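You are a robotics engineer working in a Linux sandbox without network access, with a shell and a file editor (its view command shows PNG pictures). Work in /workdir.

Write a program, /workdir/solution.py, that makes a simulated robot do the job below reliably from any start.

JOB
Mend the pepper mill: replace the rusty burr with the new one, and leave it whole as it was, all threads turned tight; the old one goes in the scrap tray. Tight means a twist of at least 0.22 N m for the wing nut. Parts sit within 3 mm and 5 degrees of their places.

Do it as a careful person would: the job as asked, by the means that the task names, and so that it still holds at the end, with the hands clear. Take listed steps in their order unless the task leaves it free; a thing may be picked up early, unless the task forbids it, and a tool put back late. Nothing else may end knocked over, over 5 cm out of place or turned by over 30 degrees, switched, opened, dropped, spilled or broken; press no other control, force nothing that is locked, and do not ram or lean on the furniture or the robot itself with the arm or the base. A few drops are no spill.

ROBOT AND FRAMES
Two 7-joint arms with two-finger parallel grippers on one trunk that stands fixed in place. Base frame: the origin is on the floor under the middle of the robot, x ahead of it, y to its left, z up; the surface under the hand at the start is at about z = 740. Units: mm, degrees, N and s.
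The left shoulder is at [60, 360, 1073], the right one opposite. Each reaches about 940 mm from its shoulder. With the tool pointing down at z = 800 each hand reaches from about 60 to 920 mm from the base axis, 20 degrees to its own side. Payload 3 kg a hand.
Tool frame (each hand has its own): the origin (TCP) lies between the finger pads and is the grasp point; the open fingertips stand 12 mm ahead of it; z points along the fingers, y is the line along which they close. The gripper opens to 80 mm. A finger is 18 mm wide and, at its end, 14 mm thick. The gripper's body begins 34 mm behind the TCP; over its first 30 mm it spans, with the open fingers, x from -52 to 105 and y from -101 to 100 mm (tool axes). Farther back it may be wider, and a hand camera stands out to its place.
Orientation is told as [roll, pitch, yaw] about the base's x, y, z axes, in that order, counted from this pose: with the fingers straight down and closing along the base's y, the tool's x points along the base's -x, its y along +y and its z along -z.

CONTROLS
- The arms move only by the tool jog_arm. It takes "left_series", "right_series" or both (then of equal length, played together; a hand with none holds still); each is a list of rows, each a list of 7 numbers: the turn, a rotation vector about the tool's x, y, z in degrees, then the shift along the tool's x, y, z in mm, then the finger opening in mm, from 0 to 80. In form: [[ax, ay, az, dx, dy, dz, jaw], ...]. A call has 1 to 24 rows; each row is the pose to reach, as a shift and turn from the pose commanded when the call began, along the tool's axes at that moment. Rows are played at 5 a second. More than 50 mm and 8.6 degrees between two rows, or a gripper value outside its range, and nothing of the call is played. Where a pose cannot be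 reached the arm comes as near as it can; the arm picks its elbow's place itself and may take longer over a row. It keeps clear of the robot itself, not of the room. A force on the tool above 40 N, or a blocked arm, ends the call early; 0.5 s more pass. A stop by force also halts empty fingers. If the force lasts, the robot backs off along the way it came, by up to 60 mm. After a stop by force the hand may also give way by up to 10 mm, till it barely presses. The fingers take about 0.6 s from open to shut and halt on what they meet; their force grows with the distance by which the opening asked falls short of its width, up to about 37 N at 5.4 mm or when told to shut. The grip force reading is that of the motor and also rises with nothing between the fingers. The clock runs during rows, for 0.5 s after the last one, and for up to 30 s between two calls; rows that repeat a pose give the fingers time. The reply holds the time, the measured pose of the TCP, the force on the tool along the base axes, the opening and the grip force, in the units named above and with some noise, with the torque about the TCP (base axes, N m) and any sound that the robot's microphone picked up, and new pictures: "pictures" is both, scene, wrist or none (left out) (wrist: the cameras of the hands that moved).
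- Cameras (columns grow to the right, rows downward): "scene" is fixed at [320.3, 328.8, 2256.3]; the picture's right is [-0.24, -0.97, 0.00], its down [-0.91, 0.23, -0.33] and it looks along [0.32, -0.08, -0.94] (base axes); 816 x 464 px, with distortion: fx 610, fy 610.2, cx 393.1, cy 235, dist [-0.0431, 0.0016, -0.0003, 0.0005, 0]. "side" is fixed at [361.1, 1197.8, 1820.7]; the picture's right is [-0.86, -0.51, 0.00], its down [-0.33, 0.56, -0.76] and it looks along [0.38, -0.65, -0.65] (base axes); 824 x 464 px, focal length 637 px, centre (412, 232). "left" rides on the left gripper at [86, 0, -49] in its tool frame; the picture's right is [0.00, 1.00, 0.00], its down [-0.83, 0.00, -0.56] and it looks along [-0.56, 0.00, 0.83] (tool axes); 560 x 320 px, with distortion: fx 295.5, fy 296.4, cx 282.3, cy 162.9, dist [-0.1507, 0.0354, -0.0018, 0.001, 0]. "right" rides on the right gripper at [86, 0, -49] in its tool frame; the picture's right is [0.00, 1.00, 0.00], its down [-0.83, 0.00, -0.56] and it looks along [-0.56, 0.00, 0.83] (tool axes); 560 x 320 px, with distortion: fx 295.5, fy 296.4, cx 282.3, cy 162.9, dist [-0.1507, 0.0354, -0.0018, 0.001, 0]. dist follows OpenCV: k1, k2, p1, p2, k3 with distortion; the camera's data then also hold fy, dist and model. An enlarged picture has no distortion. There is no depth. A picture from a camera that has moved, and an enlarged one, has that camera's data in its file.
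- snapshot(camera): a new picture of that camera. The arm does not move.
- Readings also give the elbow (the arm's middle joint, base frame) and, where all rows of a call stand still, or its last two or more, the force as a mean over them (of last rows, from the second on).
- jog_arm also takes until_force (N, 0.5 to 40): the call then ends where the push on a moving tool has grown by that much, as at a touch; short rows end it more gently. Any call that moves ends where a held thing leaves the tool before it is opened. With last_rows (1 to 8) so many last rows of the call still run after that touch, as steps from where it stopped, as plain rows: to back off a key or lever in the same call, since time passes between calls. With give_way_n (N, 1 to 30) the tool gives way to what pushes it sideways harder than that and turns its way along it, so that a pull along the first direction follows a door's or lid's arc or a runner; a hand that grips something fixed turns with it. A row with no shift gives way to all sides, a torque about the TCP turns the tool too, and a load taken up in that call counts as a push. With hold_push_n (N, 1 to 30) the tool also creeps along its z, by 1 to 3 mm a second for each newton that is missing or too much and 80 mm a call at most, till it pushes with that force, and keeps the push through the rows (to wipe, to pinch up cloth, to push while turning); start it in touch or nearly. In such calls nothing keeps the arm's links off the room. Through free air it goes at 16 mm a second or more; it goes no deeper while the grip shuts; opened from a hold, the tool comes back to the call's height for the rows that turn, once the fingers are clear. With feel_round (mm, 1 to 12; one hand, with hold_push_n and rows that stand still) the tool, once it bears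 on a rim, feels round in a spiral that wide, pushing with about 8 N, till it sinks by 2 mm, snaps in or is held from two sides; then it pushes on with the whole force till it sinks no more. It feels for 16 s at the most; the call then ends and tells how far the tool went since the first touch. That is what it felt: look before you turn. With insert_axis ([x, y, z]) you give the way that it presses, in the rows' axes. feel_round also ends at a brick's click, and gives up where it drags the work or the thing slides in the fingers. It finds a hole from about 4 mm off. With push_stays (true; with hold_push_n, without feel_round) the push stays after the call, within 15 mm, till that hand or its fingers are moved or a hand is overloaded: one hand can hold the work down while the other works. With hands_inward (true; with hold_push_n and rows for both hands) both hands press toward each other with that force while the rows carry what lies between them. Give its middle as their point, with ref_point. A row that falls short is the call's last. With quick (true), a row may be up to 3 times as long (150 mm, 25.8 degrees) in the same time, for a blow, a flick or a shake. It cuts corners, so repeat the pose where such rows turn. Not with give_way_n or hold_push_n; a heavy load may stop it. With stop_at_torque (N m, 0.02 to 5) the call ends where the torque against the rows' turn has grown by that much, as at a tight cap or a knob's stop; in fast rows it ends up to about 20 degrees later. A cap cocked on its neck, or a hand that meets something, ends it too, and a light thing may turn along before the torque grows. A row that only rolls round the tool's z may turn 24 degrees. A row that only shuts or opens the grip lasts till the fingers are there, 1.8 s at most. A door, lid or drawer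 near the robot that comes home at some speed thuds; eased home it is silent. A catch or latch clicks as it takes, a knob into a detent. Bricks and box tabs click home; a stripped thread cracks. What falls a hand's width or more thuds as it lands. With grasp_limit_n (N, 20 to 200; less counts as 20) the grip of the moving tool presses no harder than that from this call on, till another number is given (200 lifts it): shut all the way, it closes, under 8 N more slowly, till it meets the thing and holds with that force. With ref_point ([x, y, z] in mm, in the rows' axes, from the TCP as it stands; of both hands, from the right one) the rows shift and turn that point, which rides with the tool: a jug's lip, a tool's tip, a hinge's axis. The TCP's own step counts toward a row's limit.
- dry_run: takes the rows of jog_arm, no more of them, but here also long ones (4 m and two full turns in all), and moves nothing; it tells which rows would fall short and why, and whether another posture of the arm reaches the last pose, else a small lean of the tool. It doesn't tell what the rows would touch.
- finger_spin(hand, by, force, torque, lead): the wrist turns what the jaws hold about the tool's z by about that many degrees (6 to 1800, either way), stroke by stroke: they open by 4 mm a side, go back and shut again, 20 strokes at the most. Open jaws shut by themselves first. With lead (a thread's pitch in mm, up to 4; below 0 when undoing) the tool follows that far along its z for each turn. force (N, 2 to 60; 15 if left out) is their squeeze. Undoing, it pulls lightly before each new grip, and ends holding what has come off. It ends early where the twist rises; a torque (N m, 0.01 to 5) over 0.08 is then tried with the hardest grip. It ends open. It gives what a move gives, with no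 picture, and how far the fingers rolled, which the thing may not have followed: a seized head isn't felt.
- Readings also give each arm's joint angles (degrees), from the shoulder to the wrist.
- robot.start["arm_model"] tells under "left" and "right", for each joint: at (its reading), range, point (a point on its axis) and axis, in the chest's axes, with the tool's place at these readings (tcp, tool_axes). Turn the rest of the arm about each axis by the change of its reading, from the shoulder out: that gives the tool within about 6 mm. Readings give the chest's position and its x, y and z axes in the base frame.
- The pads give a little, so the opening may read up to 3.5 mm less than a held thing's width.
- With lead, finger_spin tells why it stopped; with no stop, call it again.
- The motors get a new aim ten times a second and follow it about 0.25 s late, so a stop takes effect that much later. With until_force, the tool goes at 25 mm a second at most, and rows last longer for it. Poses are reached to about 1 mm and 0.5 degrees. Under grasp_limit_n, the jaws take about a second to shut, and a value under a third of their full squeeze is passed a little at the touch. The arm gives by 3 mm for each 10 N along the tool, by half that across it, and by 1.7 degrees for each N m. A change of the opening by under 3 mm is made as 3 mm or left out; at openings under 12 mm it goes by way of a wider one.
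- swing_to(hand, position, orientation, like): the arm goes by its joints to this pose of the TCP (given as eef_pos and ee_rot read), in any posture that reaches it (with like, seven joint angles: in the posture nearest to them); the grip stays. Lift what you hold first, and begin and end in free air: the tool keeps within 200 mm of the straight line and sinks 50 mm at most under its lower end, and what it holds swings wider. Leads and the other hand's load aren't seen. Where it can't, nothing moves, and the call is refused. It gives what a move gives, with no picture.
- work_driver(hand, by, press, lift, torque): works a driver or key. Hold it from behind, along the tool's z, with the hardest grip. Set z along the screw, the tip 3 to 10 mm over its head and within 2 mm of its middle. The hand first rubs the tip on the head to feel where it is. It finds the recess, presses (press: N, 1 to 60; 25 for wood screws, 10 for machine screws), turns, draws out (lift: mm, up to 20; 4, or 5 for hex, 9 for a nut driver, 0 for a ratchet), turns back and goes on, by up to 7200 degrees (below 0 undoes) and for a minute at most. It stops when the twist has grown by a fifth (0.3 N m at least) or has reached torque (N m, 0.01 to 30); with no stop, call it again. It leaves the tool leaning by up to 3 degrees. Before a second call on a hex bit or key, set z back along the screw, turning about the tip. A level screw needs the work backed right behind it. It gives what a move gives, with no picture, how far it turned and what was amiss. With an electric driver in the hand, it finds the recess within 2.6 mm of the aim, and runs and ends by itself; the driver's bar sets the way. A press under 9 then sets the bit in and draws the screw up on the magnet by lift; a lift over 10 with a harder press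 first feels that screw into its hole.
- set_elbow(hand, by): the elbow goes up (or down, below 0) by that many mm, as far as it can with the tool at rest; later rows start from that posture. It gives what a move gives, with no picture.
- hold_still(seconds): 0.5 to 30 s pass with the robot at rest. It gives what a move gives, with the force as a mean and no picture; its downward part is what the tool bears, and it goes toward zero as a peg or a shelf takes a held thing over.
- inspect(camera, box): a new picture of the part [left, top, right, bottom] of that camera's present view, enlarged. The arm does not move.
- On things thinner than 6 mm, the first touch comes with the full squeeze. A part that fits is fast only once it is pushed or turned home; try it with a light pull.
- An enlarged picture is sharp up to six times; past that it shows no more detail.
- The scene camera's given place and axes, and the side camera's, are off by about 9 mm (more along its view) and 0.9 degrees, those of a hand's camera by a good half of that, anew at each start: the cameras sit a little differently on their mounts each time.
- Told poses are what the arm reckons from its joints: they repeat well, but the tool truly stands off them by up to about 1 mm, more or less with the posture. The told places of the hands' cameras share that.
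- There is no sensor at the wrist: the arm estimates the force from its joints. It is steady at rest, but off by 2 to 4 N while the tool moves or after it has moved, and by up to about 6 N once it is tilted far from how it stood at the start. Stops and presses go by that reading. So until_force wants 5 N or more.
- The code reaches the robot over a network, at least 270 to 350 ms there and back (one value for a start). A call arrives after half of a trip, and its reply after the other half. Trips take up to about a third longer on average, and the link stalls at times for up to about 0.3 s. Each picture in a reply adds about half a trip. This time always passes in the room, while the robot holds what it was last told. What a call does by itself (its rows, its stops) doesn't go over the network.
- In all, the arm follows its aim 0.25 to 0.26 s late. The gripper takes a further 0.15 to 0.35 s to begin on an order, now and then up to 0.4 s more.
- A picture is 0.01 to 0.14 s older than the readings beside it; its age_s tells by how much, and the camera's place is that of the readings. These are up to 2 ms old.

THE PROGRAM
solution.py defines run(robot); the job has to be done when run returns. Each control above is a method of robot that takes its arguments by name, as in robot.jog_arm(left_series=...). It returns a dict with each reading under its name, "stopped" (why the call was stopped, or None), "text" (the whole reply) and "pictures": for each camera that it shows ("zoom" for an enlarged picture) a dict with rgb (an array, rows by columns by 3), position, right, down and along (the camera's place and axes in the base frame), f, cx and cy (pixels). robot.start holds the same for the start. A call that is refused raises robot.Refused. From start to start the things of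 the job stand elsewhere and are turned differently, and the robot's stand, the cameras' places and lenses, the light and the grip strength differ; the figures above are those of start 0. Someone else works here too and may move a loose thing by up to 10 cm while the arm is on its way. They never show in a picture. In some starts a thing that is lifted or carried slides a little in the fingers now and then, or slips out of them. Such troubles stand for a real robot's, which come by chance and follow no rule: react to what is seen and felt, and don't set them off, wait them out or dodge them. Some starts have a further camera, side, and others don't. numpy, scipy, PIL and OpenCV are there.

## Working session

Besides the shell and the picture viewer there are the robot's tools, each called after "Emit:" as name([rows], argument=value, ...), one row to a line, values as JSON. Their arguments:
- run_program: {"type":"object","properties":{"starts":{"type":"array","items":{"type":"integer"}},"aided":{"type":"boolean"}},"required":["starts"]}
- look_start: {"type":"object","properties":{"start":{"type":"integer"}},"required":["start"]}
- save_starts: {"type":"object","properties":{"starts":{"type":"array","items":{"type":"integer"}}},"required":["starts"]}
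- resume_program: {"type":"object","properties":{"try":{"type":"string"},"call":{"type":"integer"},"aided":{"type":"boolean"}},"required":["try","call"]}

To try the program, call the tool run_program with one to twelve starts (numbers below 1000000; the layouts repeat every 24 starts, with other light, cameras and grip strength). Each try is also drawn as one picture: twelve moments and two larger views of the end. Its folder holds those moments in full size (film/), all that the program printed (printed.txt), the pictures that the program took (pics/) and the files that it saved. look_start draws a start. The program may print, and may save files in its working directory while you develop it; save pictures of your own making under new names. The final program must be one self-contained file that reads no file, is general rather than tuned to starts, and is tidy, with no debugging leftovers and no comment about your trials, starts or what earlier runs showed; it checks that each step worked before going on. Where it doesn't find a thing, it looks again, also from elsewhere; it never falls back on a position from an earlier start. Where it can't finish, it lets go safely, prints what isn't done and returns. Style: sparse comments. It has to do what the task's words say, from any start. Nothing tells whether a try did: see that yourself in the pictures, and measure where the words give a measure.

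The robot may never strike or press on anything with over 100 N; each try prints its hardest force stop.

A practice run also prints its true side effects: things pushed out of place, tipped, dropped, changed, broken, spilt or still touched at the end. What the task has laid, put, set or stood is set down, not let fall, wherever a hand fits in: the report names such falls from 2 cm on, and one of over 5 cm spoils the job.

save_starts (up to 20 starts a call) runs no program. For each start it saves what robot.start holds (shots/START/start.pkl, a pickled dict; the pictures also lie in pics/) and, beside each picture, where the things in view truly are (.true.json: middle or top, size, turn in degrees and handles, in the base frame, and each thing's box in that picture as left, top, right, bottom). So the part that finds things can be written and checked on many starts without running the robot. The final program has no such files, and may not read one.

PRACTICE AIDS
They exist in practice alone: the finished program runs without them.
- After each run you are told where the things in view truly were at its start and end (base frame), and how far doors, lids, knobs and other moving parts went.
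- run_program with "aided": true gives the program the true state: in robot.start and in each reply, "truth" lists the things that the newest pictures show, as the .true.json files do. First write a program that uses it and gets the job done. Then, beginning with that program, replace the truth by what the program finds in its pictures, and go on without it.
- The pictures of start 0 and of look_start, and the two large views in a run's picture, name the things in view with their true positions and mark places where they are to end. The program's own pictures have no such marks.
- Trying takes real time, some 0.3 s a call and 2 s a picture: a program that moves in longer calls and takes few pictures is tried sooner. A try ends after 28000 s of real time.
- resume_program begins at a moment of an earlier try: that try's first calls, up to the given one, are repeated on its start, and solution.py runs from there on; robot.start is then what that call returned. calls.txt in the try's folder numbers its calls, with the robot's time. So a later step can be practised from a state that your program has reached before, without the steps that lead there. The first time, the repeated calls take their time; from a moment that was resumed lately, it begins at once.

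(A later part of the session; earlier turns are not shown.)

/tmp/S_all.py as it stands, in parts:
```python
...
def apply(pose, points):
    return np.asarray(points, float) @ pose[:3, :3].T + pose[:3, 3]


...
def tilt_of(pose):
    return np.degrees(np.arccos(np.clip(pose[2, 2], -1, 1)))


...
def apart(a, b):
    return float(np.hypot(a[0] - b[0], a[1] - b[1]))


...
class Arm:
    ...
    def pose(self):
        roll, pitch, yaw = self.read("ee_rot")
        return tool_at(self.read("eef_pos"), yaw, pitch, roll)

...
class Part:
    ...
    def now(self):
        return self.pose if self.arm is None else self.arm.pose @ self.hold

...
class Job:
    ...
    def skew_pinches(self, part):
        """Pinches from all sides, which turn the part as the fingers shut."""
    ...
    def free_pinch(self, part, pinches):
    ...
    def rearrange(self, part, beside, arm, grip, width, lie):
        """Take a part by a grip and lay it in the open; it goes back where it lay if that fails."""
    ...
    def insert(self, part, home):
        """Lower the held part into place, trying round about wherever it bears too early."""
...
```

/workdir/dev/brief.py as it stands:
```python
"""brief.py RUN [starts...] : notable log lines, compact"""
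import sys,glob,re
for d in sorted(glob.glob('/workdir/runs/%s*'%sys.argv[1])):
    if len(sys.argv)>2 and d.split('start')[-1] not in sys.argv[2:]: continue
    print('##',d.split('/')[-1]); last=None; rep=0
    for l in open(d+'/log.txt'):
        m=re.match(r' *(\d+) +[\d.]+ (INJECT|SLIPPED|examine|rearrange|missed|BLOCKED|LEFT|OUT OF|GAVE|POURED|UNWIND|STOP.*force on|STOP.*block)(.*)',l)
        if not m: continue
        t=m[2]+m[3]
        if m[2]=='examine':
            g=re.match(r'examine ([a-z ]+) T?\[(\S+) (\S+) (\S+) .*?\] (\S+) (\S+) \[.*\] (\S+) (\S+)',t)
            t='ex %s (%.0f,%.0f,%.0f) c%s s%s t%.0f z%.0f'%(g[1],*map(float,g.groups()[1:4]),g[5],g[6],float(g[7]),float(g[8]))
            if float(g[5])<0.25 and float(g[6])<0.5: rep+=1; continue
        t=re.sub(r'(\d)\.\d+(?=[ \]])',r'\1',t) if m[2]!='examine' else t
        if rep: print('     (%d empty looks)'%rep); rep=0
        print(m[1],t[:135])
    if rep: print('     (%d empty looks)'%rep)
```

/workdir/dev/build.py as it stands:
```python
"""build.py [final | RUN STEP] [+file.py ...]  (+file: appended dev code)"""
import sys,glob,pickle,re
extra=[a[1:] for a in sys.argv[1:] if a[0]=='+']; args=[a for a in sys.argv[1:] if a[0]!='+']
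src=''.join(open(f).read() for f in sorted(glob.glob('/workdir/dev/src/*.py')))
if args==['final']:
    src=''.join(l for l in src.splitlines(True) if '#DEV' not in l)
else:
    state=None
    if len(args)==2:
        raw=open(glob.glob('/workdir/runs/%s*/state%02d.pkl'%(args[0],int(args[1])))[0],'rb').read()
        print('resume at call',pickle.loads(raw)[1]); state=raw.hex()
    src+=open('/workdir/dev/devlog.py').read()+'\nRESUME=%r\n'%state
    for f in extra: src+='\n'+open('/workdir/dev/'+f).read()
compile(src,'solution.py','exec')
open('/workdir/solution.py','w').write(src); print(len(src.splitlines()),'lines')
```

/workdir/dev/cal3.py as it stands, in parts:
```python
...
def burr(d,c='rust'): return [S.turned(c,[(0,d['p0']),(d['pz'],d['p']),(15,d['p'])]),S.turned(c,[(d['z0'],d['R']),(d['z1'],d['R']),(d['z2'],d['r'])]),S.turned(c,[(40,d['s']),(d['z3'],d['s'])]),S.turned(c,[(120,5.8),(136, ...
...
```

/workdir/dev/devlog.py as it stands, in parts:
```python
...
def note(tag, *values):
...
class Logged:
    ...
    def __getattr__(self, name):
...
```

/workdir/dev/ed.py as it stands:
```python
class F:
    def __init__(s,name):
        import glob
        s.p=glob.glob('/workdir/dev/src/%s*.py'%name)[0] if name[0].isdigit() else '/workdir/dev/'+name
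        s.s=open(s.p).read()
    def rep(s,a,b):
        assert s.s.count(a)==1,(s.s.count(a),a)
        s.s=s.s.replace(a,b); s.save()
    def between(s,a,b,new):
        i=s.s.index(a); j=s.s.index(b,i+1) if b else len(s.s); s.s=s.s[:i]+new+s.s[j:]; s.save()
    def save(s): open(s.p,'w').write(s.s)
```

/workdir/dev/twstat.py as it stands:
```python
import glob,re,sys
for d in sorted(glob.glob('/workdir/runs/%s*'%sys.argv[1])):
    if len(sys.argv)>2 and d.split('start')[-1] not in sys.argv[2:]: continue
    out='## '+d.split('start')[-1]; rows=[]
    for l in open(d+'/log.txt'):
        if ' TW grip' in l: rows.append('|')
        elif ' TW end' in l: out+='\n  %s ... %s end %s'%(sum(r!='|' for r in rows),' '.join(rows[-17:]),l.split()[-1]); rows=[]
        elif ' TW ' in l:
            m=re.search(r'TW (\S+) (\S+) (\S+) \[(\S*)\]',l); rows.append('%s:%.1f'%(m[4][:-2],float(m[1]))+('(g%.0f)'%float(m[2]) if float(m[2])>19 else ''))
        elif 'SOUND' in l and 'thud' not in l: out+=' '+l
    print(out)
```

```bash
cat /tmp/bash_jobs.1000/f61cc561886f/stdout
```

```text
Counter({'pinch': 18, 'skew': 9, 'usual': 9, 'NONE': 4})
NONE  [[816.0, 116.0, 841.0], [866.0, -5.0, 804.0]]  72s
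NONE  [[891.0, 70.0, 836.0], [771.0, 133.0, 819.0]]  121s
NONE  [[850.0, 144.0, 830.0], [811.0, 15.0, 813.0]]  101s
NONE  [[739.0, 132.0, 832.0], [863.0, 79.0, 815.0]]  140s
Counter({'pinch': 19, 'skew': 9, 'usual': 9, 'NONE': 3})
pinch right [[816.0, 116.0, 841.0], [866.0, -5.0, 804.0]] [-30. -17. 113.] 39s
NONE  [[891.0, 70.0, 836.0], [771.0, 133.0, 819.0]]  159s
pinch left [[755.0, 133.0, 834.0], [808.0, 9.0, 817.0]] [ -0. -20. -67.] 2s
pinch left [[740.0, 125.0, 830.0], [782.0, -3.0, 813.0]] [ -0. -12. -72.] 2s
pinch left [[803.0, 129.0, 836.0], [936.0, 109.0, 819.0]] [ -0. -12.  -9.] 2s
skew left [[880.0, 171.0, 830.0], [746.0, 158.0, 813.0]] [  0.  -4. -50.] 113s
pinch left [[836.0, 62.0, 832.0], [744.0, 161.0, 815.0]] [ -5.  -4. -47.] 2s
pinch left [[806.0, 226.0, 836.0], [828.0, 92.0, 819.0]] [ -0.   8. -81.] 3s
pinch left [[868.0, 146.0, 830.0], [763.0, 231.0, 813.0]] [-20.  -4. -40.] 18s
skew left [[790.0, 176.0, 830.0], [907.0, 108.0, 813.0]] [  0.  12. -90.] 79s
skew left [[828.0, 117.0, 834.0], [892.0, -2.0, 817.0]] [ -0. -12. -10.] 44s
usual left [[797.0, 148.0, 836.0], [688.0, 67.0, 819.0]] [  44.   44. -114.] 0s
usual left [[755.0, 144.0, 830.0], [805.0, 269.0, 813.0]] [-21.  45.  54.] 0s
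pinch left [[823.0, 217.0, 828.0], [873.0, 91.0, 811.0]] [  0.  -4. -68.] 2s
NONE  [[850.0, 144.0, 830.0], [811.0, 15.0, 813.0]]  152s
pinch left [[847.0, 129.0, 832.0], [772.0, 241.0, 815.0]] [  0. -28. -56.] 5s
pinch left [[769.0, 84.0, 836.0], [881.0, 159.0, 819.0]] [   0.    4. -146.] 2s
usual left [[784.0, 111.0, 836.0], [677.0, 29.0, 819.0]] [  31.   48. -121.] 0s
pinch left [[798.0, 107.0, 836.0], [772.0, 239.0, 819.0]] [ -6. -28. -77.] 11s
usual left [[761.0, 137.0, 834.0], [734.0, 5.0, 817.0]] [ 21.  45. -88.] 0s
pinch left [[742.0, 82.0, 832.0], [840.0, 175.0, 815.0]] [   0.   -4. -136.] 2s
skew left [[843.0, 181.0, 831.0], [809.0, 50.0, 814.0]] [   0.    0. -110.] 83s
skew left [[746.0, 50.0, 832.0], [860.0, 122.0, 815.0]] [ 0. 24. 90.] 157s
pinch left [[789.0, 107.0, 836.0], [882.0, 205.0, 819.0]] [-0. -8. 46.] 4s
usual left [[823.0, 127.0, 836.0], [703.0, 66.0, 819.0]] [   0.   47. -153.] 0s
pinch left [[753.0, -1.0, 836.0], [781.0, 131.0, 819.0]] [-5.  4. 78.] 8s
skew left [[757.0, 61.0, 830.0], [880.0, 117.0, 813.0]] [-0. 16. 70.] 136s
pinch left [[769.0, 230.0, 836.0], [802.0, 99.0, 819.0]] [  5.   8. -76.] 4s
skew left [[834.0, 224.0, 830.0], [847.0, 90.0, 813.0]] [ 0.  0. 50.] 74s
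usual left [[797.0, 127.0, 836.0], [663.0, 110.0, 819.0]] [   0.   52. -173.] 0s
pinch left [[732.0, 84.0, 833.0], [845.0, 158.0, 816.0]] [-0. -4. 33.] 2s
usual left [[866.0, 96.0, 830.0], [803.0, -23.0, 813.0]] [ 37.  46. -92.] 0s
usual left [[796.0, 98.0, 836.0], [699.0, 192.0, 819.0]] [  21.   45. -211.] 0s
pinch left [[755.0, 156.0, 833.0], [868.0, 82.0, 816.0]] [   0.   -4. -213.] 2s
usual left [[743.0, 129.0, 830.0], [749.0, 264.0, 813.0]] [-28.  44.  70.] 0s
NONE  [[739.0, 132.0, 832.0], [863.0, 79.0, 815.0]]  197s
skew left [[728.0, 134.0, 830.0], [834.0, 50.0, 813.0]] [ -0.   4. -90.] 114s
pinch left [[780.0, 125.0, 836.0], [903.0, 181.0, 819.0]] [-0. -4. 25.] 2s
skew left [[880.0, 102.0, 834.0], [755.0, 153.0, 817.0]] [ -0. -12. -70.] 86s
pinch left [[770.0, 91.0, 836.0], [858.0, 192.0, 819.0]] [   0.   -4. -131.] 2s
```

```bash
cd /workdir; python - <<'E'
import sys; sys.path.insert(0,'dev')
from ed import F
f=F('40')
f.rep('''            if abs(across[2]) > 0.7:
                continue
''','')
f.rep('''        return not self.lost and apart(self.now[:3, 3], self.home[:3, 3]) < 12 and tilt_of(self.now) < 25
''','''        return not self.lost and apart(self.now[:3, 3], self.home[:3, 3]) < 12 and tilt_of(self.now) < 25

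    def sloping(self, least, most):
        """The pinches that slope by an angle between the two, as the part lies."""
        low, high = np.sin(np.radians([least, most]))
        return [pinch for pinch in self.pinches if low <= abs(self.pose[2, :3] @ pinch[1]) < high]
''')
f.rep('''        plan = self.free_pinch(part, part.pinches) or self.free_pinch(part, self.skew_pinches(part))
        if plan:
            return self.rearrange(part, part.beside, *plan)
''','''        for pinches in (part.sloping(0, 20.5), self.skew_pinches(part), part.sloping(20.5, 45)):
            plan = self.free_pinch(part, pinches)
            if plan:
                return self.rearrange(part, part.beside, *plan)
''')
f.rep("self.free_pinch(other, other.pinches)","self.free_pinch(other, other.sloping(0, 20.5))")
E
cat dev/inject.py
```

```text
# DEV: let go of carried parts at random, to practise the recovery
import time as _time
INJECT = dict(rate=1 / 70, most=5)
_rng = np.random.default_rng(int(_time.time() * 1000) % 2 ** 31)
_Base = Logged


class Logged(_Base):
    drops = 0

    def jog_arm(self, **kw):
        plain = _Base.__getattr__(self, "jog_arm")
        side = "left" if "left_series" in kw else "right"
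        rows, job = kw[side + "_series"], self.__dict__.get("job")
        held = [p for p in job.parts if p.arm is not None and p.arm.side == side] if job else []
        if (held and held[0].arm.holding and len(kw) == 1 and len(rows) >= 3 and all(r[6] == 0 for r in rows)
                and np.linalg.norm(rows[-1][3:6]) > 18 and Logged.drops < INJECT["most"]
                and INJECT.get("only", "") in held[0].name and _rng.random() < INJECT["rate"] * len(rows)):
            k = int(_rng.integers(1, len(rows)))
            Logged.drops += 1
            plain(**{side + "_series": rows[:k]})
            note("INJECT " + held[0].name)
            jaw = float(held[0].arm.gap + 8)
            plain(**{side + "_series": [[0, 0, 0, 0, 0, 0, jaw]] * 3})
            return plain(**{side + "_series": [[0, 0, 0, 0, 0, 0, 0]] * 3})
        return plain(**kw)
```

```bash
cd /workdir; cat > dev/inject_mill.py <<'E'
# DEV: let go of the new burr over the mill, to practise the recovery
import time as _time
_rng = np.random.default_rng(int(_time.time() * 1000) % 2 ** 31)
_Base = Logged


class Logged(_Base):
    drops = 0

    def jog_arm(self, **kw):
        plain = _Base.__getattr__(self, "jog_arm")
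        side = "left" if "left_series" in kw else "right"
        rows, job = kw[side + "_series"], self.__dict__.get("job")
        if job and job.burr.arm is not None and job.burr.arm.holding and len(kw) == 1 and not Logged.drops and all(r[6] == 0 for r in rows):
            ks = [k + 1 for k, r in enumerate(rows) if 12 < apart(apply(job.burr.arm.pose, r[3:6]), job.mill[:3, 3]) < 75]
            if ks:
                k = int(_rng.choice(ks))
                Logged.drops += 1
                plain(**{side + "_series": rows[:k]})
                note("INJECT new burr")
                jaw = float(job.burr.arm.gap + 8)
                plain(**{side + "_series": [[0, 0, 0, 0, 0, 0, jaw]] * 3})
                return plain(**{side + "_series": [[0, 0, 0, 0, 0, 0, 0]] * 3})
        return plain(**kw)
E
python dev/build.py +inject_mill.py; python dev/lint.py 2>&1 | tail -5
```

```text
1855 lines
unused import json
attr never read job
undefined set()
long [1781, 1782, 1783, 1796, 1798, 1808, 1809, 1845, 1846]
```

Emit:
run_program(starts=[7,1,4,6,8,12,14,54], aided=true)

```text
start 7: the program ran to its end; ended at 1489 s after 657 calls; force stops 0; side effects: none; picture: runs/055_start7/film.png
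truly, at the start (base frame, mm): burr middle [661.0, -56.0, 813.0], turned -67.0 degrees; green hopper middle [800.0, 120.0, 840.0], turned -90.0 degrees; red bridge middle [800.0, 120.0, 883.0], turned -90.0 degrees; crank middle [833.0, 101.0, 927.0], turned -30.0 degrees; wing nut middle [800.0, 180.0, 892.0], turned -90.0 degrees; wing nut middle [800.0, 60.0, 892.0], turned -90.0 degrees; rusty burr middle [800.0, 120.0, 861.0], turned -90.0 degrees; scrap tray top [820.0, -195.0, 744.0], turned -90.0 degrees; spindle block middle [661.0, -56.0, 750.0], turned -67.0 degrees; scrap tray middle [820.0, -195.0, 754.0], turned -90.0 degrees
truly, at the end (base frame, mm): burr middle [800.0, 120.0, 861.0], turned 150.0 degrees; green hopper middle [801.0, 120.0, 840.0], turned -94.0 degrees; red bridge middle [801.0, 119.0, 883.0], turned -90.0 degrees; crank middle [834.0, 100.0, 927.0], turned -30.0 degrees; wing nut middle [800.0, 180.0, 893.0], turned 63.0 degrees; wing nut middle [800.0, 60.0, 892.0], turned -169.0 degrees; rusty burr middle [820.0, -195.0, 757.0], turned 91.0 degrees; scrap tray top [820.0, -195.0, 744.0], turned -90.0 degrees
The mill is mended.

start 1: the program ran to its end; ended at 1266 s after 590 calls; force stops 0; side effects: none; picture: runs/055_start1/film.png
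truly, at the start (base frame, mm): burr middle [701.0, -22.0, 813.0], turned -99.0 degrees; green hopper middle [800.0, 120.0, 840.0], turned -90.0 degrees; red bridge middle [800.0, 120.0, 883.0], turned -90.0 degrees; crank middle [833.0, 101.0, 927.0], turned -30.0 degrees; wing nut middle [800.0, 180.0, 892.0], turned -90.0 degrees; wing nut middle [800.0, 60.0, 892.0], turned -90.0 degrees; rusty burr middle [800.0, 120.0, 861.0], turned -90.0 degrees; scrap tray top [820.0, -195.0, 744.0], turned -90.0 degrees; spindle block middle [701.0, -22.0, 750.0], turned -99.0 degrees; scrap tray middle [820.0, -195.0, 754.0], turned -90.0 degrees
truly, at the end (base frame, mm): burr middle [801.0, 119.0, 861.0], turned -90.0 degrees; green hopper middle [801.0, 120.0, 840.0], turned -90.0 degrees; red bridge middle [801.0, 119.0, 883.0], turned -90.0 degrees; crank middle [834.0, 100.0, 927.0], turned -30.0 degrees; wing nut middle [800.0, 180.0, 893.0], turned 62.0 degrees; wing nut middle [800.0, 60.0, 892.0], turned 170.0 degrees; rusty burr middle [817.0, -195.0, 757.0], turned 91.0 degrees; scrap tray top [820.0, -195.0, 744.0], turned -90.0 degrees
The mill is mended.

start 4: the program ran to its end; ended at 1409 s after 573 calls; force stops 0; side effects: none; picture: runs/055_start4/film.png
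truly, at the start (base frame, mm): burr middle [662.0, -29.0, 813.0], turned -118.0 degrees; green hopper middle [800.0, 120.0, 840.0], turned -90.0 degrees; red bridge middle [800.0, 120.0, 883.0], turned -90.0 degrees; crank middle [833.0, 101.0, 927.0], turned -30.0 degrees; wing nut middle [800.0, 180.0, 892.0], turned -90.0 degrees; wing nut middle [800.0, 60.0, 892.0], turned -90.0 degrees; rusty burr middle [800.0, 120.0, 861.0], turned -90.0 degrees; scrap tray top [820.0, -195.0, 744.0], turned -90.0 degrees; spindle block middle [662.0, -29.0, 750.0], turned -118.0 degrees; scrap tray middle [820.0, -195.0, 754.0], turned -90.0 degrees
truly, at the end (base frame, mm): burr middle [800.0, 119.0, 861.0], turned 31.0 degrees; green hopper middle [801.0, 119.0, 840.0], turned -90.0 degrees; red bridge middle [801.0, 120.0, 883.0], turned -90.0 degrees; crank middle [834.0, 101.0, 927.0], turned -29.0 degrees; wing nut middle [800.0, 180.0, 893.0], turned 86.0 degrees; wing nut middle [800.0, 60.0, 892.0], turned -108.0 degrees; rusty burr middle [820.0, -196.0, 757.0], turned 90.0 degrees; scrap tray top [820.0, -195.0, 744.0], turned -90.0 degrees
The mill is mended.

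start 6: the program ran to its end; ended at 1398 s after 689 calls; force stops 0; side effects: none; picture: runs/055_start6/film.png
truly, at the start (base frame, mm): burr middle [671.0, -23.0, 813.0], turned -85.0 degrees; green hopper middle [800.0, 120.0, 840.0], turned -90.0 degrees; red bridge middle [800.0, 120.0, 883.0], turned -90.0 degrees; crank middle [833.0, 101.0, 927.0], turned -30.0 degrees; wing nut middle [800.0, 180.0, 892.0], turned -90.0 degrees; wing nut middle [800.0, 60.0, 892.0], turned -90.0 degrees; rusty burr middle [800.0, 120.0, 861.0], turned -90.0 degrees; scrap tray top [820.0, -195.0, 744.0], turned -90.0 degrees; spindle block middle [671.0, -23.0, 750.0], turned -85.0 degrees; scrap tray middle [820.0, -195.0, 754.0], turned -90.0 degrees
truly, at the end (base frame, mm): burr middle [800.0, 119.0, 861.0], turned -88.0 degrees; green hopper middle [800.0, 120.0, 840.0], turned -94.0 degrees; red bridge middle [801.0, 119.0, 883.0], turned -90.0 degrees; crank middle [834.0, 101.0, 927.0], turned -28.0 degrees; wing nut middle [800.0, 180.0, 893.0], turned 85.0 degrees; wing nut middle [800.0, 60.0, 892.0], turned 136.0 degrees; rusty burr middle [820.0, -195.0, 757.0], turned 91.0 degrees; scrap tray top [820.0, -195.0, 744.0], turned -90.0 degrees
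The mill is mended.

start 8: the program ran to its end; ended at 1415 s after 574 calls; force stops 0; side effects: none; picture: runs/055_start8/film.png
truly, at the start (base frame, mm): burr middle [700.0, -9.0, 813.0], turned -122.0 degrees; green hopper middle [800.0, 120.0, 840.0], turned -90.0 degrees; red bridge middle [800.0, 120.0, 883.0], turned -90.0 degrees; crank middle [833.0, 101.0, 927.0], turned -30.0 degrees; wing nut middle [800.0, 180.0, 892.0], turned -90.0 degrees; wing nut middle [800.0, 60.0, 892.0], turned -90.0 degrees; rusty burr middle [800.0, 120.0, 861.0], turned -90.0 degrees; scrap tray top [820.0, -195.0, 744.0], turned -90.0 degrees; spindle block middle [700.0, -9.0, 750.0], turned -122.0 degrees; scrap tray middle [820.0, -195.0, 754.0], turned -90.0 degrees
truly, at the end (base frame, mm): burr middle [800.0, 120.0, 861.0], turned -88.0 degrees; green hopper middle [800.0, 120.0, 840.0], turned -94.0 degrees; red bridge middle [801.0, 119.0, 883.0], turned -90.0 degrees; crank middle [834.0, 101.0, 927.0], turned -28.0 degrees; wing nut middle [800.0, 180.0, 893.0], turned 85.0 degrees; wing nut middle [800.0, 60.0, 892.0], turned 153.0 degrees; rusty burr middle [818.0, -188.0, 757.0], turned 90.0 degrees; scrap tray top [820.0, -195.0, 744.0], turned -90.0 degrees
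The mill is mended.

start 12: the program ran to its end; ended at 1430 s after 594 calls; force stops 0; side effects: none; picture: runs/055_start12/film.png
truly, at the start (base frame, mm): burr middle [788.0, -50.0, 813.0], turned -59.0 degrees; green hopper middle [800.0, 120.0, 840.0], turned -90.0 degrees; red bridge middle [800.0, 120.0, 883.0], turned -90.0 degrees; crank middle [833.0, 101.0, 927.0], turned -30.0 degrees; wing nut middle [800.0, 180.0, 892.0], turned -90.0 degrees; wing nut middle [800.0, 60.0, 892.0], turned -90.0 degrees; rusty burr middle [800.0, 120.0, 861.0], turned -90.0 degrees; scrap tray top [820.0, -195.0, 744.0], turned -90.0 degrees
truly, at the end (base frame, mm): burr middle [800.0, 119.0, 861.0], turned 151.0 degrees; green hopper middle [800.0, 119.0, 840.0], turned -96.0 degrees; red bridge middle [801.0, 119.0, 883.0], turned -90.0 degrees; crank middle [834.0, 101.0, 927.0], turned -29.0 degrees; wing nut middle [800.0, 180.0, 893.0], turned 62.0 degrees; wing nut middle [800.0, 60.0, 892.0], turned -155.0 degrees; rusty burr middle [820.0, -196.0, 757.0], turned 91.0 degrees; scrap tray top [820.0, -195.0, 744.0], turned -90.0 degrees
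The mill is mended.

start 14: the program ran to its end; ended at 597 s after 234 calls; force stops 0; side effects: none; picture: runs/055_start14/film.png
truly, at the start (base frame, mm): burr middle [654.0, -29.0, 813.0], turned -107.0 degrees; green hopper middle [800.0, 120.0, 840.0], turned -90.0 degrees; red bridge middle [800.0, 120.0, 883.0], turned -90.0 degrees; crank middle [833.0, 101.0, 927.0], turned -30.0 degrees; wing nut middle [800.0, 180.0, 892.0], turned -90.0 degrees; wing nut middle [800.0, 60.0, 892.0], turned -90.0 degrees; rusty burr middle [800.0, 120.0, 861.0], turned -90.0 degrees; scrap tray top [820.0, -195.0, 744.0], turned -90.0 degrees; spindle block middle [654.0, -29.0, 750.0], turned -107.0 degrees; scrap tray middle [820.0, -195.0, 754.0], turned -90.0 degrees
truly, at the end (base frame, mm): burr middle [1006.0, -47.0, 753.0], turned 62.0 degrees; green hopper middle [780.0, 304.0, 772.0], turned -78.0 degrees; red bridge middle [630.0, 250.0, 751.0], turned -91.0 degrees; crank middle [701.0, 567.0, 757.0], turned 26.0 degrees; wing nut middle [639.0, 470.0, 750.0], turned 21.0 degrees; wing nut middle [639.0, 390.0, 750.0], turned 12.0 degrees; rusty burr middle [819.0, -201.0, 757.0], turned 91.0 degrees; scrap tray top [820.0, -195.0, 744.0], turned -90.0 degrees
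Stopped: the new burr lies where no hand can take it. Not done: put in the new burr; put on the hopper; put on the bridge; screw on the first wing nut; screw on the second wing nut; put on the crank.

start 54: the program ran to its end; ended at 1377 s after 720 calls; force stops 0; side effects: none; picture: runs/055_start54/film.png
truly, at the start (base frame, mm): burr middle [671.0, -23.0, 813.0], turned -85.0 degrees; green hopper middle [800.0, 120.0, 840.0], turned -90.0 degrees; red bridge middle [800.0, 120.0, 883.0], turned -90.0 degrees; crank middle [833.0, 101.0, 927.0], turned -30.0 degrees; wing nut middle [800.0, 180.0, 892.0], turned -90.0 degrees; wing nut middle [800.0, 60.0, 892.0], turned -90.0 degrees; rusty burr middle [800.0, 120.0, 861.0], turned -90.0 degrees; scrap tray top [820.0, -195.0, 744.0], turned -90.0 degrees; spindle block middle [671.0, -23.0, 750.0], turned -85.0 degrees
truly, at the end (base frame, mm): burr middle [801.0, 119.0, 861.0], turned -88.0 degrees; green hopper middle [800.0, 119.0, 840.0], turned -97.0 degrees; red bridge middle [801.0, 119.0, 883.0], turned -90.0 degrees; crank middle [835.0, 101.0, 927.0], turned -28.0 degrees; wing nut middle [800.0, 180.0, 893.0], turned 87.0 degrees; wing nut middle [800.0, 60.0, 892.0], turned 114.0 degrees; rusty burr middle [819.0, -201.0, 757.0], turned 91.0 degrees; scrap tray top [820.0, -196.0, 744.0], turned -90.0 degrees
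The mill is mended.
```

```bash
cd /workdir; python dev/brief.py 055 | cut -c1-210 | head -150; python dev/twstat.py 055 54 4
```

```text
## 055_start1
212 INJECT new burr 
214 SLIPPED new burr [786 100 931 | 0 -0 -11]
221 ex new burr (788,99,807) c0.34 s0.59 t1 z807
305 ex wing nut (651,327,740) c0.77 s0.97 t1 z740
## 055_start12
218 INJECT new burr 
220 SLIPPED new burr [798 93 931 | 0 -0 -15]
227 ex new burr (749,62,845) c0.18 s0.63 t139 z739
233 ex new burr (752,65,845) c0.29 s0.41 t134 z747
233 rearrange new burr T[751 64 845 | 45 5 174] left T[751 21 813 | -1 12 -89] 11 T[-0 0 -0 | 0 -28 -0]
261 ex new burr (544,93,761) c0.65 s0.73 t97 z739
261 rearrange new burr T[544 93 763 | 12 -82 -2] left T[597 102 756 | -1 0 -170] 11 T[0 0 0 | 0 0 0]
292 ex new burr (680,42,762) c0.65 s0.70 t98 z739
## 055_start14
215 INJECT new burr 
217 SLIPPED new burr [789 109 930 | -0 -0 -10]
     (1 empty looks)
232 ex new burr (1051,-95,761) c0.64 s0.66 t97 z740
232 OUT OF REACH <run_path>.OutOfReach: the new burr lies where no hand can take it
232 GAVE UP Traceback (most recent call last):
## 055_start4
216 INJECT new burr 
218 SLIPPED new burr [764 80 931 | -0 -0 -13]
     (1 empty looks)
231 ex new burr (740,26,762) c0.45 s0.59 t98 z738
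237 ex new burr (740,26,761) c0.52 s0.63 t97 z738
237 rearrange new burr T[740 26 763 | 71 65 176] left T[752 -27 756 | 6 -0 -77] 11 T[-0 -0 0 | 0 0 0]
263 ex new burr (544,95,761) c0.63 s0.72 t97 z739
263 rearrange new burr T[544 94 763 | -2 -82 12] left T[598 103 756 | 0 0 -170] 11 T[0 0 0 | 0 0 0]
292 ex new burr (539,134,762) c0.71 s0.80 t98 z738
453 ex wing nut (696,481,740) c0.76 s0.96 t1 z740
## 055_start54
215 INJECT new burr 
217 SLIPPED new burr [757 70 929 | -0 0 -13]
226 ex new burr (757,70,808) c0.25 s0.62 t0 z808
## 055_start6
214 INJECT new burr 
216 SLIPPED new burr [756 72 930 | 0 -0 -13]
225 ex new burr (757,72,809) c0.24 s0.54 t0 z809
405 SLIPPED wing nut [639 469 766 | 0 -0 20]
415 ex wing nut (641,467,740) c0.74 s0.94 t0 z740
## 055_start7
218 INJECT new burr 
220 SLIPPED new burr [772 84 930 | 0 -0 -13]
227 ex new burr (782,98,831) c0.32 s0.44 t98 z807
227 rearrange new burr T[782 98 831 | 79 41 -47] left T[811 132 830 | 0 0 50] 22 T[-0 0 0 | 0 -4 0]
240 SLIPPED new burr T[543 92 846 | 84 41 -83]
249 ex new burr (548,98,762) c0.62 s0.72 t97 z740
249 rearrange new burr T[547 97 762 | 17 -82 -8] left T[601 105 756 | 2 0 8] 11 T[0 0 -0 | 0 0 0]
278 ex new burr (503,38,761) c0.65 s0.69 t97 z739
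290 SLIPPED new burr T[504 38 848 | -20 -82 22]
299 ex new burr (525,41,762) c0.64 s0.74 t98 z739
## 055_start8
211 ex rusty burr (884,-183,766) c0.71 s0.90 t97 z744
222 INJECT new burr 
224 SLIPPED new burr [779 94 931 | 0 0 -12]
231 ex new burr (596,94,764) c0.43 s0.45 t98 z740
237 ex new burr (588,91,762) c0.58 s0.80 t98 z738
237 rearrange new burr T[588 90 765 | -8 -81 63] left T[619 135 757 | -1 0 55] 11 T[-0 0 0 | 0 -4 -0]
267 ex new burr (566,202,761) c0.71 s0.85 t96 z740
300 missed hopper 0 T[735 292 797 | 27 -41 -94] T[736 292 797 | 27 -41 -94]
312 ex hopper (838,288,740) c0.89 s0.99 t0 z740
## 4
  5 ... | | | | -109:1.1 -109:1.3 -109:1.5(g20) -109:1.7(g22) -109:2.3(g25) end 30.3
  4 ... | | | 86:1.4 86:1.5(g19) 86:1.5(g22) 86:2.0(g24) end 30.2
## 54
  31 ... 158:1.3 154:1.3 151:1.3 149:1.5(g19) 145:1.6(g19) 142:1.6(g20) 138:1.5(g20) 136:1.6(g21) 132:1.6(g21) 129:1.8(g21) | 126:1.6(g22) 122:1.8(g22) 119:1.8(g22) 115:1.9(g23) 112:1.9(g23) 112:2.4(g25) end 34.0
  98 ... 143:1.5(g22) 139:1.6(g23) 136:1.5(g23) | 132:1.7(g23) 129:1.6(g23) 125:1.4(g24) 121:1.6(g24) 117:1.6(g24) 114:1.6(g24) 110:1.8(g24) 106:1.6(g25) 103:1.8(g25) 99:1.9(g25) 95:1.9(g25) 91:1.9(g25) 87:1.8(g25) end 34.3
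```

```bash
cd /workdir; cp -r dev/src dev/src_v9; python dev/build.py +inject.py
```

```text
1857 lines
```

Emit:
run_program(starts=[2,3,5,9,10,11,13,15,16,17], aided=true)

```text
start 2: the program ran to its end; ended at 1317 s after 529 calls; force stops 0; side effects: mill nut0 is still touched; picture: runs/056_start2/film.png
truly, at the start (base frame, mm): burr middle [637.0, -27.0, 813.0], turned -95.0 degrees; green hopper middle [800.0, 120.0, 840.0], turned -90.0 degrees; red bridge middle [800.0, 120.0, 883.0], turned -90.0 degrees; crank middle [833.0, 101.0, 927.0], turned -30.0 degrees; wing nut middle [800.0, 180.0, 892.0], turned -90.0 degrees; wing nut middle [800.0, 60.0, 892.0], turned -90.0 degrees; rusty burr middle [800.0, 120.0, 861.0], turned -90.0 degrees; scrap tray top [820.0, -195.0, 744.0], turned -90.0 degrees; spindle block middle [637.0, -27.0, 750.0], turned -95.0 degrees
truly, at the end (base frame, mm): burr middle [638.0, -27.0, 813.0], turned -95.0 degrees; green hopper middle [781.0, 303.0, 772.0], turned -82.0 degrees; red bridge middle [630.0, 248.0, 751.0], turned -91.0 degrees; crank middle [679.0, 710.0, 757.0], turned 40.0 degrees; wing nut middle [68.0, 146.0, 61.0], turned 3.0 degrees; wing nut middle [640.0, 390.0, 750.0], turned -9.0 degrees; rusty burr middle [819.0, -196.0, 757.0], turned 91.0 degrees; scrap tray top [820.0, -195.0, 744.0], turned -90.0 degrees
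Stopped: the wing nut is not to be found. Not done: clear the base; lay the rusty burr in the tray; put in the new burr; put on the hopper; put on the bridge; screw on the first wing nut; screw on the second wing nut; put on the crank.

start 3: the program ran to its end; ended at 1516 s after 645 calls; force stops 0; side effects: none; picture: runs/056_start3/film.png
truly, at the start (base frame, mm): burr middle [681.0, -22.0, 813.0], turned -75.0 degrees; green hopper middle [800.0, 120.0, 840.0], turned -90.0 degrees; red bridge middle [800.0, 120.0, 883.0], turned -90.0 degrees; crank middle [833.0, 101.0, 927.0], turned -30.0 degrees; wing nut middle [800.0, 180.0, 892.0], turned -90.0 degrees; wing nut middle [800.0, 60.0, 892.0], turned -90.0 degrees; rusty burr middle [800.0, 120.0, 861.0], turned -90.0 degrees; scrap tray top [820.0, -195.0, 744.0], turned -90.0 degrees
truly, at the end (base frame, mm): burr middle [800.0, 119.0, 861.0], turned -88.0 degrees; green hopper middle [801.0, 120.0, 840.0], turned 72.0 degrees; red bridge middle [801.0, 119.0, 883.0], turned -90.0 degrees; crank middle [834.0, 101.0, 927.0], turned -28.0 degrees; wing nut middle [800.0, 180.0, 893.0], turned 63.0 degrees; wing nut middle [800.0, 60.0, 892.0], turned -170.0 degrees; rusty burr middle [821.0, -194.0, 757.0], turned 89.0 degrees; scrap tray top [820.0, -195.0, 744.0], turned -90.0 degrees
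The mill is mended.

start 5: the program ran to its end; ended at 1673 s after 743 calls; force stops 0; side effects: mill old burr was dropped, not set down; picture: runs/056_start5/film.png
truly, at the start (base frame, mm): burr middle [751.0, -54.0, 813.0], turned -115.0 degrees; green hopper middle [800.0, 120.0, 840.0], turned -90.0 degrees; red bridge middle [800.0, 120.0, 883.0], turned -90.0 degrees; crank middle [833.0, 101.0, 927.0], turned -30.0 degrees; wing nut middle [800.0, 180.0, 892.0], turned -90.0 degrees; wing nut middle [800.0, 60.0, 892.0], turned -90.0 degrees; rusty burr middle [800.0, 120.0, 861.0], turned -90.0 degrees; scrap tray top [820.0, -195.0, 744.0], turned -90.0 degrees; spindle block middle [751.0, -54.0, 750.0], turned -115.0 degrees
truly, at the end (base frame, mm): burr middle [800.0, 120.0, 861.0], turned -88.0 degrees; green hopper middle [800.0, 119.0, 840.0], turned -99.0 degrees; red bridge middle [801.0, 119.0, 883.0], turned 90.0 degrees; crank middle [834.0, 101.0, 927.0], turned -28.0 degrees; wing nut middle [800.0, 180.0, 893.0], turned 86.0 degrees; wing nut middle [800.0, 60.0, 892.0], turned 175.0 degrees; rusty burr middle [820.0, -194.0, 757.0], turned 0.0 degrees; scrap tray top [822.0, -194.0, 744.0], turned -90.0 degrees
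The mill is mended.

start 9: the program ran to its end; ended at 1716 s after 848 calls; force stops 0; side effects: none; picture: runs/056_start9/film.png
truly, at the start (base frame, mm): burr middle [664.0, 42.0, 813.0], turned -116.0 degrees; green hopper middle [800.0, 120.0, 840.0], turned -90.0 degrees; red bridge middle [800.0, 120.0, 883.0], turned -90.0 degrees; crank middle [833.0, 101.0, 927.0], turned -30.0 degrees; wing nut middle [800.0, 180.0, 892.0], turned -90.0 degrees; wing nut middle [800.0, 60.0, 892.0], turned -90.0 degrees; rusty burr middle [800.0, 120.0, 861.0], turned -90.0 degrees; scrap tray top [820.0, -195.0, 744.0], turned -90.0 degrees; spindle block middle [664.0, 42.0, 750.0], turned -116.0 degrees
truly, at the end (base frame, mm): burr middle [800.0, 120.0, 861.0], turned 151.0 degrees; green hopper middle [800.0, 119.0, 840.0], turned -99.0 degrees; red bridge middle [801.0, 119.0, 883.0], turned -90.0 degrees; crank middle [834.0, 101.0, 927.0], turned -29.0 degrees; wing nut middle [800.0, 180.0, 893.0], turned 84.0 degrees; wing nut middle [800.0, 60.0, 892.0], turned 117.0 degrees; rusty burr middle [820.0, -198.0, 757.0], turned 93.0 degrees; scrap tray top [820.0, -195.0, 744.0], turned -90.0 degrees
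The mill is mended.

start 10: the program ran to its end; ended at 1582 s after 653 calls; force stops 0; side effects: none; picture: runs/056_start10/film.png
truly, at the start (base frame, mm): burr middle [643.0, -37.0, 813.0], turned -74.0 degrees; green hopper middle [800.0, 120.0, 840.0], turned -90.0 degrees; red bridge middle [800.0, 120.0, 883.0], turned -90.0 degrees; crank middle [833.0, 101.0, 927.0], turned -30.0 degrees; wing nut middle [800.0, 180.0, 892.0], turned -90.0 degrees; wing nut middle [800.0, 60.0, 892.0], turned -90.0 degrees; rusty burr middle [800.0, 120.0, 861.0], turned -90.0 degrees; scrap tray top [820.0, -195.0, 744.0], turned -90.0 degrees
truly, at the end (base frame, mm): burr middle [800.0, 120.0, 861.0], turned -89.0 degrees; green hopper middle [800.0, 120.0, 840.0], turned -84.0 degrees; red bridge middle [801.0, 119.0, 883.0], turned 90.0 degrees; crank middle [834.0, 101.0, 927.0], turned -29.0 degrees; wing nut middle [800.0, 180.0, 893.0], turned 85.0 degrees; wing nut middle [800.0, 60.0, 892.0], turned -151.0 degrees; rusty burr middle [827.0, -200.0, 756.0], turned 85.0 degrees; scrap tray top [826.0, -199.0, 744.0], turned -91.0 degrees
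The mill is mended.

start 11: the program ran to its end; ended at 1693 s after 637 calls; force stops 0; side effects: mill old burr was dropped, not set down; mill hopper was dropped, not set down; picture: runs/056_start11/film.png
truly, at the start (base frame, mm): burr middle [788.0, -58.0, 813.0], turned -112.0 degrees; green hopper middle [800.0, 120.0, 840.0], turned -90.0 degrees; red bridge middle [800.0, 120.0, 883.0], turned -90.0 degrees; crank middle [833.0, 101.0, 927.0], turned -30.0 degrees; wing nut middle [800.0, 180.0, 892.0], turned -90.0 degrees; wing nut middle [800.0, 60.0, 892.0], turned -90.0 degrees; rusty burr middle [800.0, 120.0, 861.0], turned -90.0 degrees; scrap tray top [820.0, -195.0, 744.0], turned -90.0 degrees; scrap tray middle [820.0, -195.0, 754.0], turned -90.0 degrees
truly, at the end (base frame, mm): burr middle [800.0, 120.0, 861.0], turned -149.0 degrees; green hopper middle [800.0, 120.0, 840.0], turned -85.0 degrees; red bridge middle [801.0, 119.0, 883.0], turned -90.0 degrees; crank middle [834.0, 101.0, 927.0], turned -29.0 degrees; wing nut middle [800.0, 180.0, 893.0], turned 61.0 degrees; wing nut middle [800.0, 60.0, 892.0], turned -145.0 degrees; rusty burr middle [822.0, -195.0, 756.0], turned -93.0 degrees; scrap tray top [823.0, -194.0, 744.0], turned -90.0 degrees
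The mill is mended.

start 13: the program ran to its end; ended at 2870 s after 1583 calls; force stops 0; side effects: none; picture: runs/056_start13/film.png
truly, at the start (base frame, mm): burr middle [670.0, 64.0, 813.0], turned -109.0 degrees; green hopper middle [800.0, 120.0, 840.0], turned -90.0 degrees; red bridge middle [800.0, 120.0, 883.0], turned -90.0 degrees; crank middle [833.0, 101.0, 927.0], turned -30.0 degrees; wing nut middle [800.0, 180.0, 892.0], turned -90.0 degrees; wing nut middle [800.0, 60.0, 892.0], turned -90.0 degrees; rusty burr middle [800.0, 120.0, 861.0], turned -90.0 degrees; scrap tray top [820.0, -195.0, 744.0], turned -90.0 degrees
truly, at the end (base frame, mm): burr middle [801.0, 120.0, 861.0], turned -147.0 degrees; green hopper middle [800.0, 119.0, 840.0], turned -102.0 degrees; red bridge middle [801.0, 119.0, 883.0], turned -90.0 degrees; crank middle [835.0, 102.0, 927.0], turned -27.0 degrees; wing nut middle [800.0, 180.0, 893.0], turned 85.0 degrees; wing nut middle [800.0, 60.0, 892.0], turned 165.0 degrees; rusty burr middle [818.0, -217.0, 757.0], turned 90.0 degrees; scrap tray top [818.0, -210.0, 744.0], turned -84.0 degrees
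The mill is mended.

start 15: the program ran to its end; ended at 2602 s after 1462 calls; force stops 0; side effects: mill old burr was dropped, not set down; picture: runs/056_start15/film.png
truly, at the start (base frame, mm): burr middle [637.0, 38.0, 813.0], turned -96.0 degrees; green hopper middle [800.0, 120.0, 840.0], turned -90.0 degrees; red bridge middle [800.0, 120.0, 883.0], turned -90.0 degrees; crank middle [833.0, 101.0, 927.0], turned -30.0 degrees; wing nut middle [800.0, 180.0, 892.0], turned -90.0 degrees; wing nut middle [800.0, 60.0, 892.0], turned -90.0 degrees; rusty burr middle [800.0, 120.0, 861.0], turned -90.0 degrees; scrap tray top [820.0, -195.0, 744.0], turned -90.0 degrees; spindle block middle [637.0, 38.0, 750.0], turned -96.0 degrees
truly, at the end (base frame, mm): burr middle [800.0, 120.0, 861.0], turned -149.0 degrees; green hopper middle [800.0, 119.0, 840.0], turned -93.0 degrees; red bridge middle [801.0, 119.0, 883.0], turned -90.0 degrees; crank middle [834.0, 101.0, 927.0], turned -29.0 degrees; wing nut middle [800.0, 180.0, 893.0], turned 85.0 degrees; wing nut middle [800.0, 60.0, 892.0], turned 154.0 degrees; rusty burr middle [819.0, -195.0, 757.0], turned 85.0 degrees; scrap tray top [818.0, -195.0, 744.0], turned -90.0 degrees
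The mill is mended.

start 16: the program ran to its end; ended at 1806 s after 814 calls; force stops 0; side effects: mill burr was dropped, not set down; mill hopper was dropped, not set down; picture: runs/056_start16/film.png
truly, at the start (base frame, mm): burr middle [776.0, -53.0, 813.0], turned -103.0 degrees; green hopper middle [800.0, 120.0, 840.0], turned -90.0 degrees; red bridge middle [800.0, 120.0, 883.0], turned -90.0 degrees; crank middle [833.0, 101.0, 927.0], turned -30.0 degrees; wing nut middle [800.0, 180.0, 892.0], turned -90.0 degrees; wing nut middle [800.0, 60.0, 892.0], turned -90.0 degrees; rusty burr middle [800.0, 120.0, 861.0], turned -90.0 degrees; scrap tray top [820.0, -195.0, 744.0], turned -90.0 degrees
truly, at the end (base frame, mm): burr middle [800.0, 119.0, 861.0], turned -28.0 degrees; green hopper middle [801.0, 119.0, 840.0], turned -74.0 degrees; red bridge middle [801.0, 119.0, 883.0], turned -90.0 degrees; crank middle [834.0, 101.0, 927.0], turned -28.0 degrees; wing nut middle [800.0, 180.0, 893.0], turned 86.0 degrees; wing nut middle [800.0, 60.0, 892.0], turned 171.0 degrees; rusty burr middle [818.0, -191.0, 757.0], turned 91.0 degrees; scrap tray top [821.0, -199.0, 744.0], turned -89.0 degrees
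The mill is mended.

start 17: the program ran to its end; ended at 1926 s after 759 calls; force stops 1, the hardest at 40 N; side effects: none; picture: runs/056_start17/film.png
truly, at the start (base frame, mm): burr middle [666.0, 15.0, 813.0], turned -66.0 degrees; green hopper middle [800.0, 120.0, 840.0], turned -90.0 degrees; red bridge middle [800.0, 120.0, 883.0], turned -90.0 degrees; crank middle [833.0, 101.0, 927.0], turned -30.0 degrees; wing nut middle [800.0, 180.0, 892.0], turned -90.0 degrees; wing nut middle [800.0, 60.0, 892.0], turned -90.0 degrees; rusty burr middle [800.0, 120.0, 861.0], turned -90.0 degrees; scrap tray top [820.0, -195.0, 744.0], turned -90.0 degrees; spindle block middle [666.0, 15.0, 750.0], turned -66.0 degrees
truly, at the end (base frame, mm): burr middle [800.0, 119.0, 861.0], turned -87.0 degrees; green hopper middle [801.0, 120.0, 840.0], turned 167.0 degrees; red bridge middle [801.0, 120.0, 883.0], turned -90.0 degrees; crank middle [835.0, 102.0, 927.0], turned -28.0 degrees; wing nut middle [800.0, 180.0, 893.0], turned -95.0 degrees; wing nut middle [800.0, 60.0, 892.0], turned 78.0 degrees; rusty burr middle [821.0, -189.0, 757.0], turned 96.0 degrees; scrap tray top [820.0, -194.0, 744.0], turned -91.0 degrees
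The mill is mended.
```

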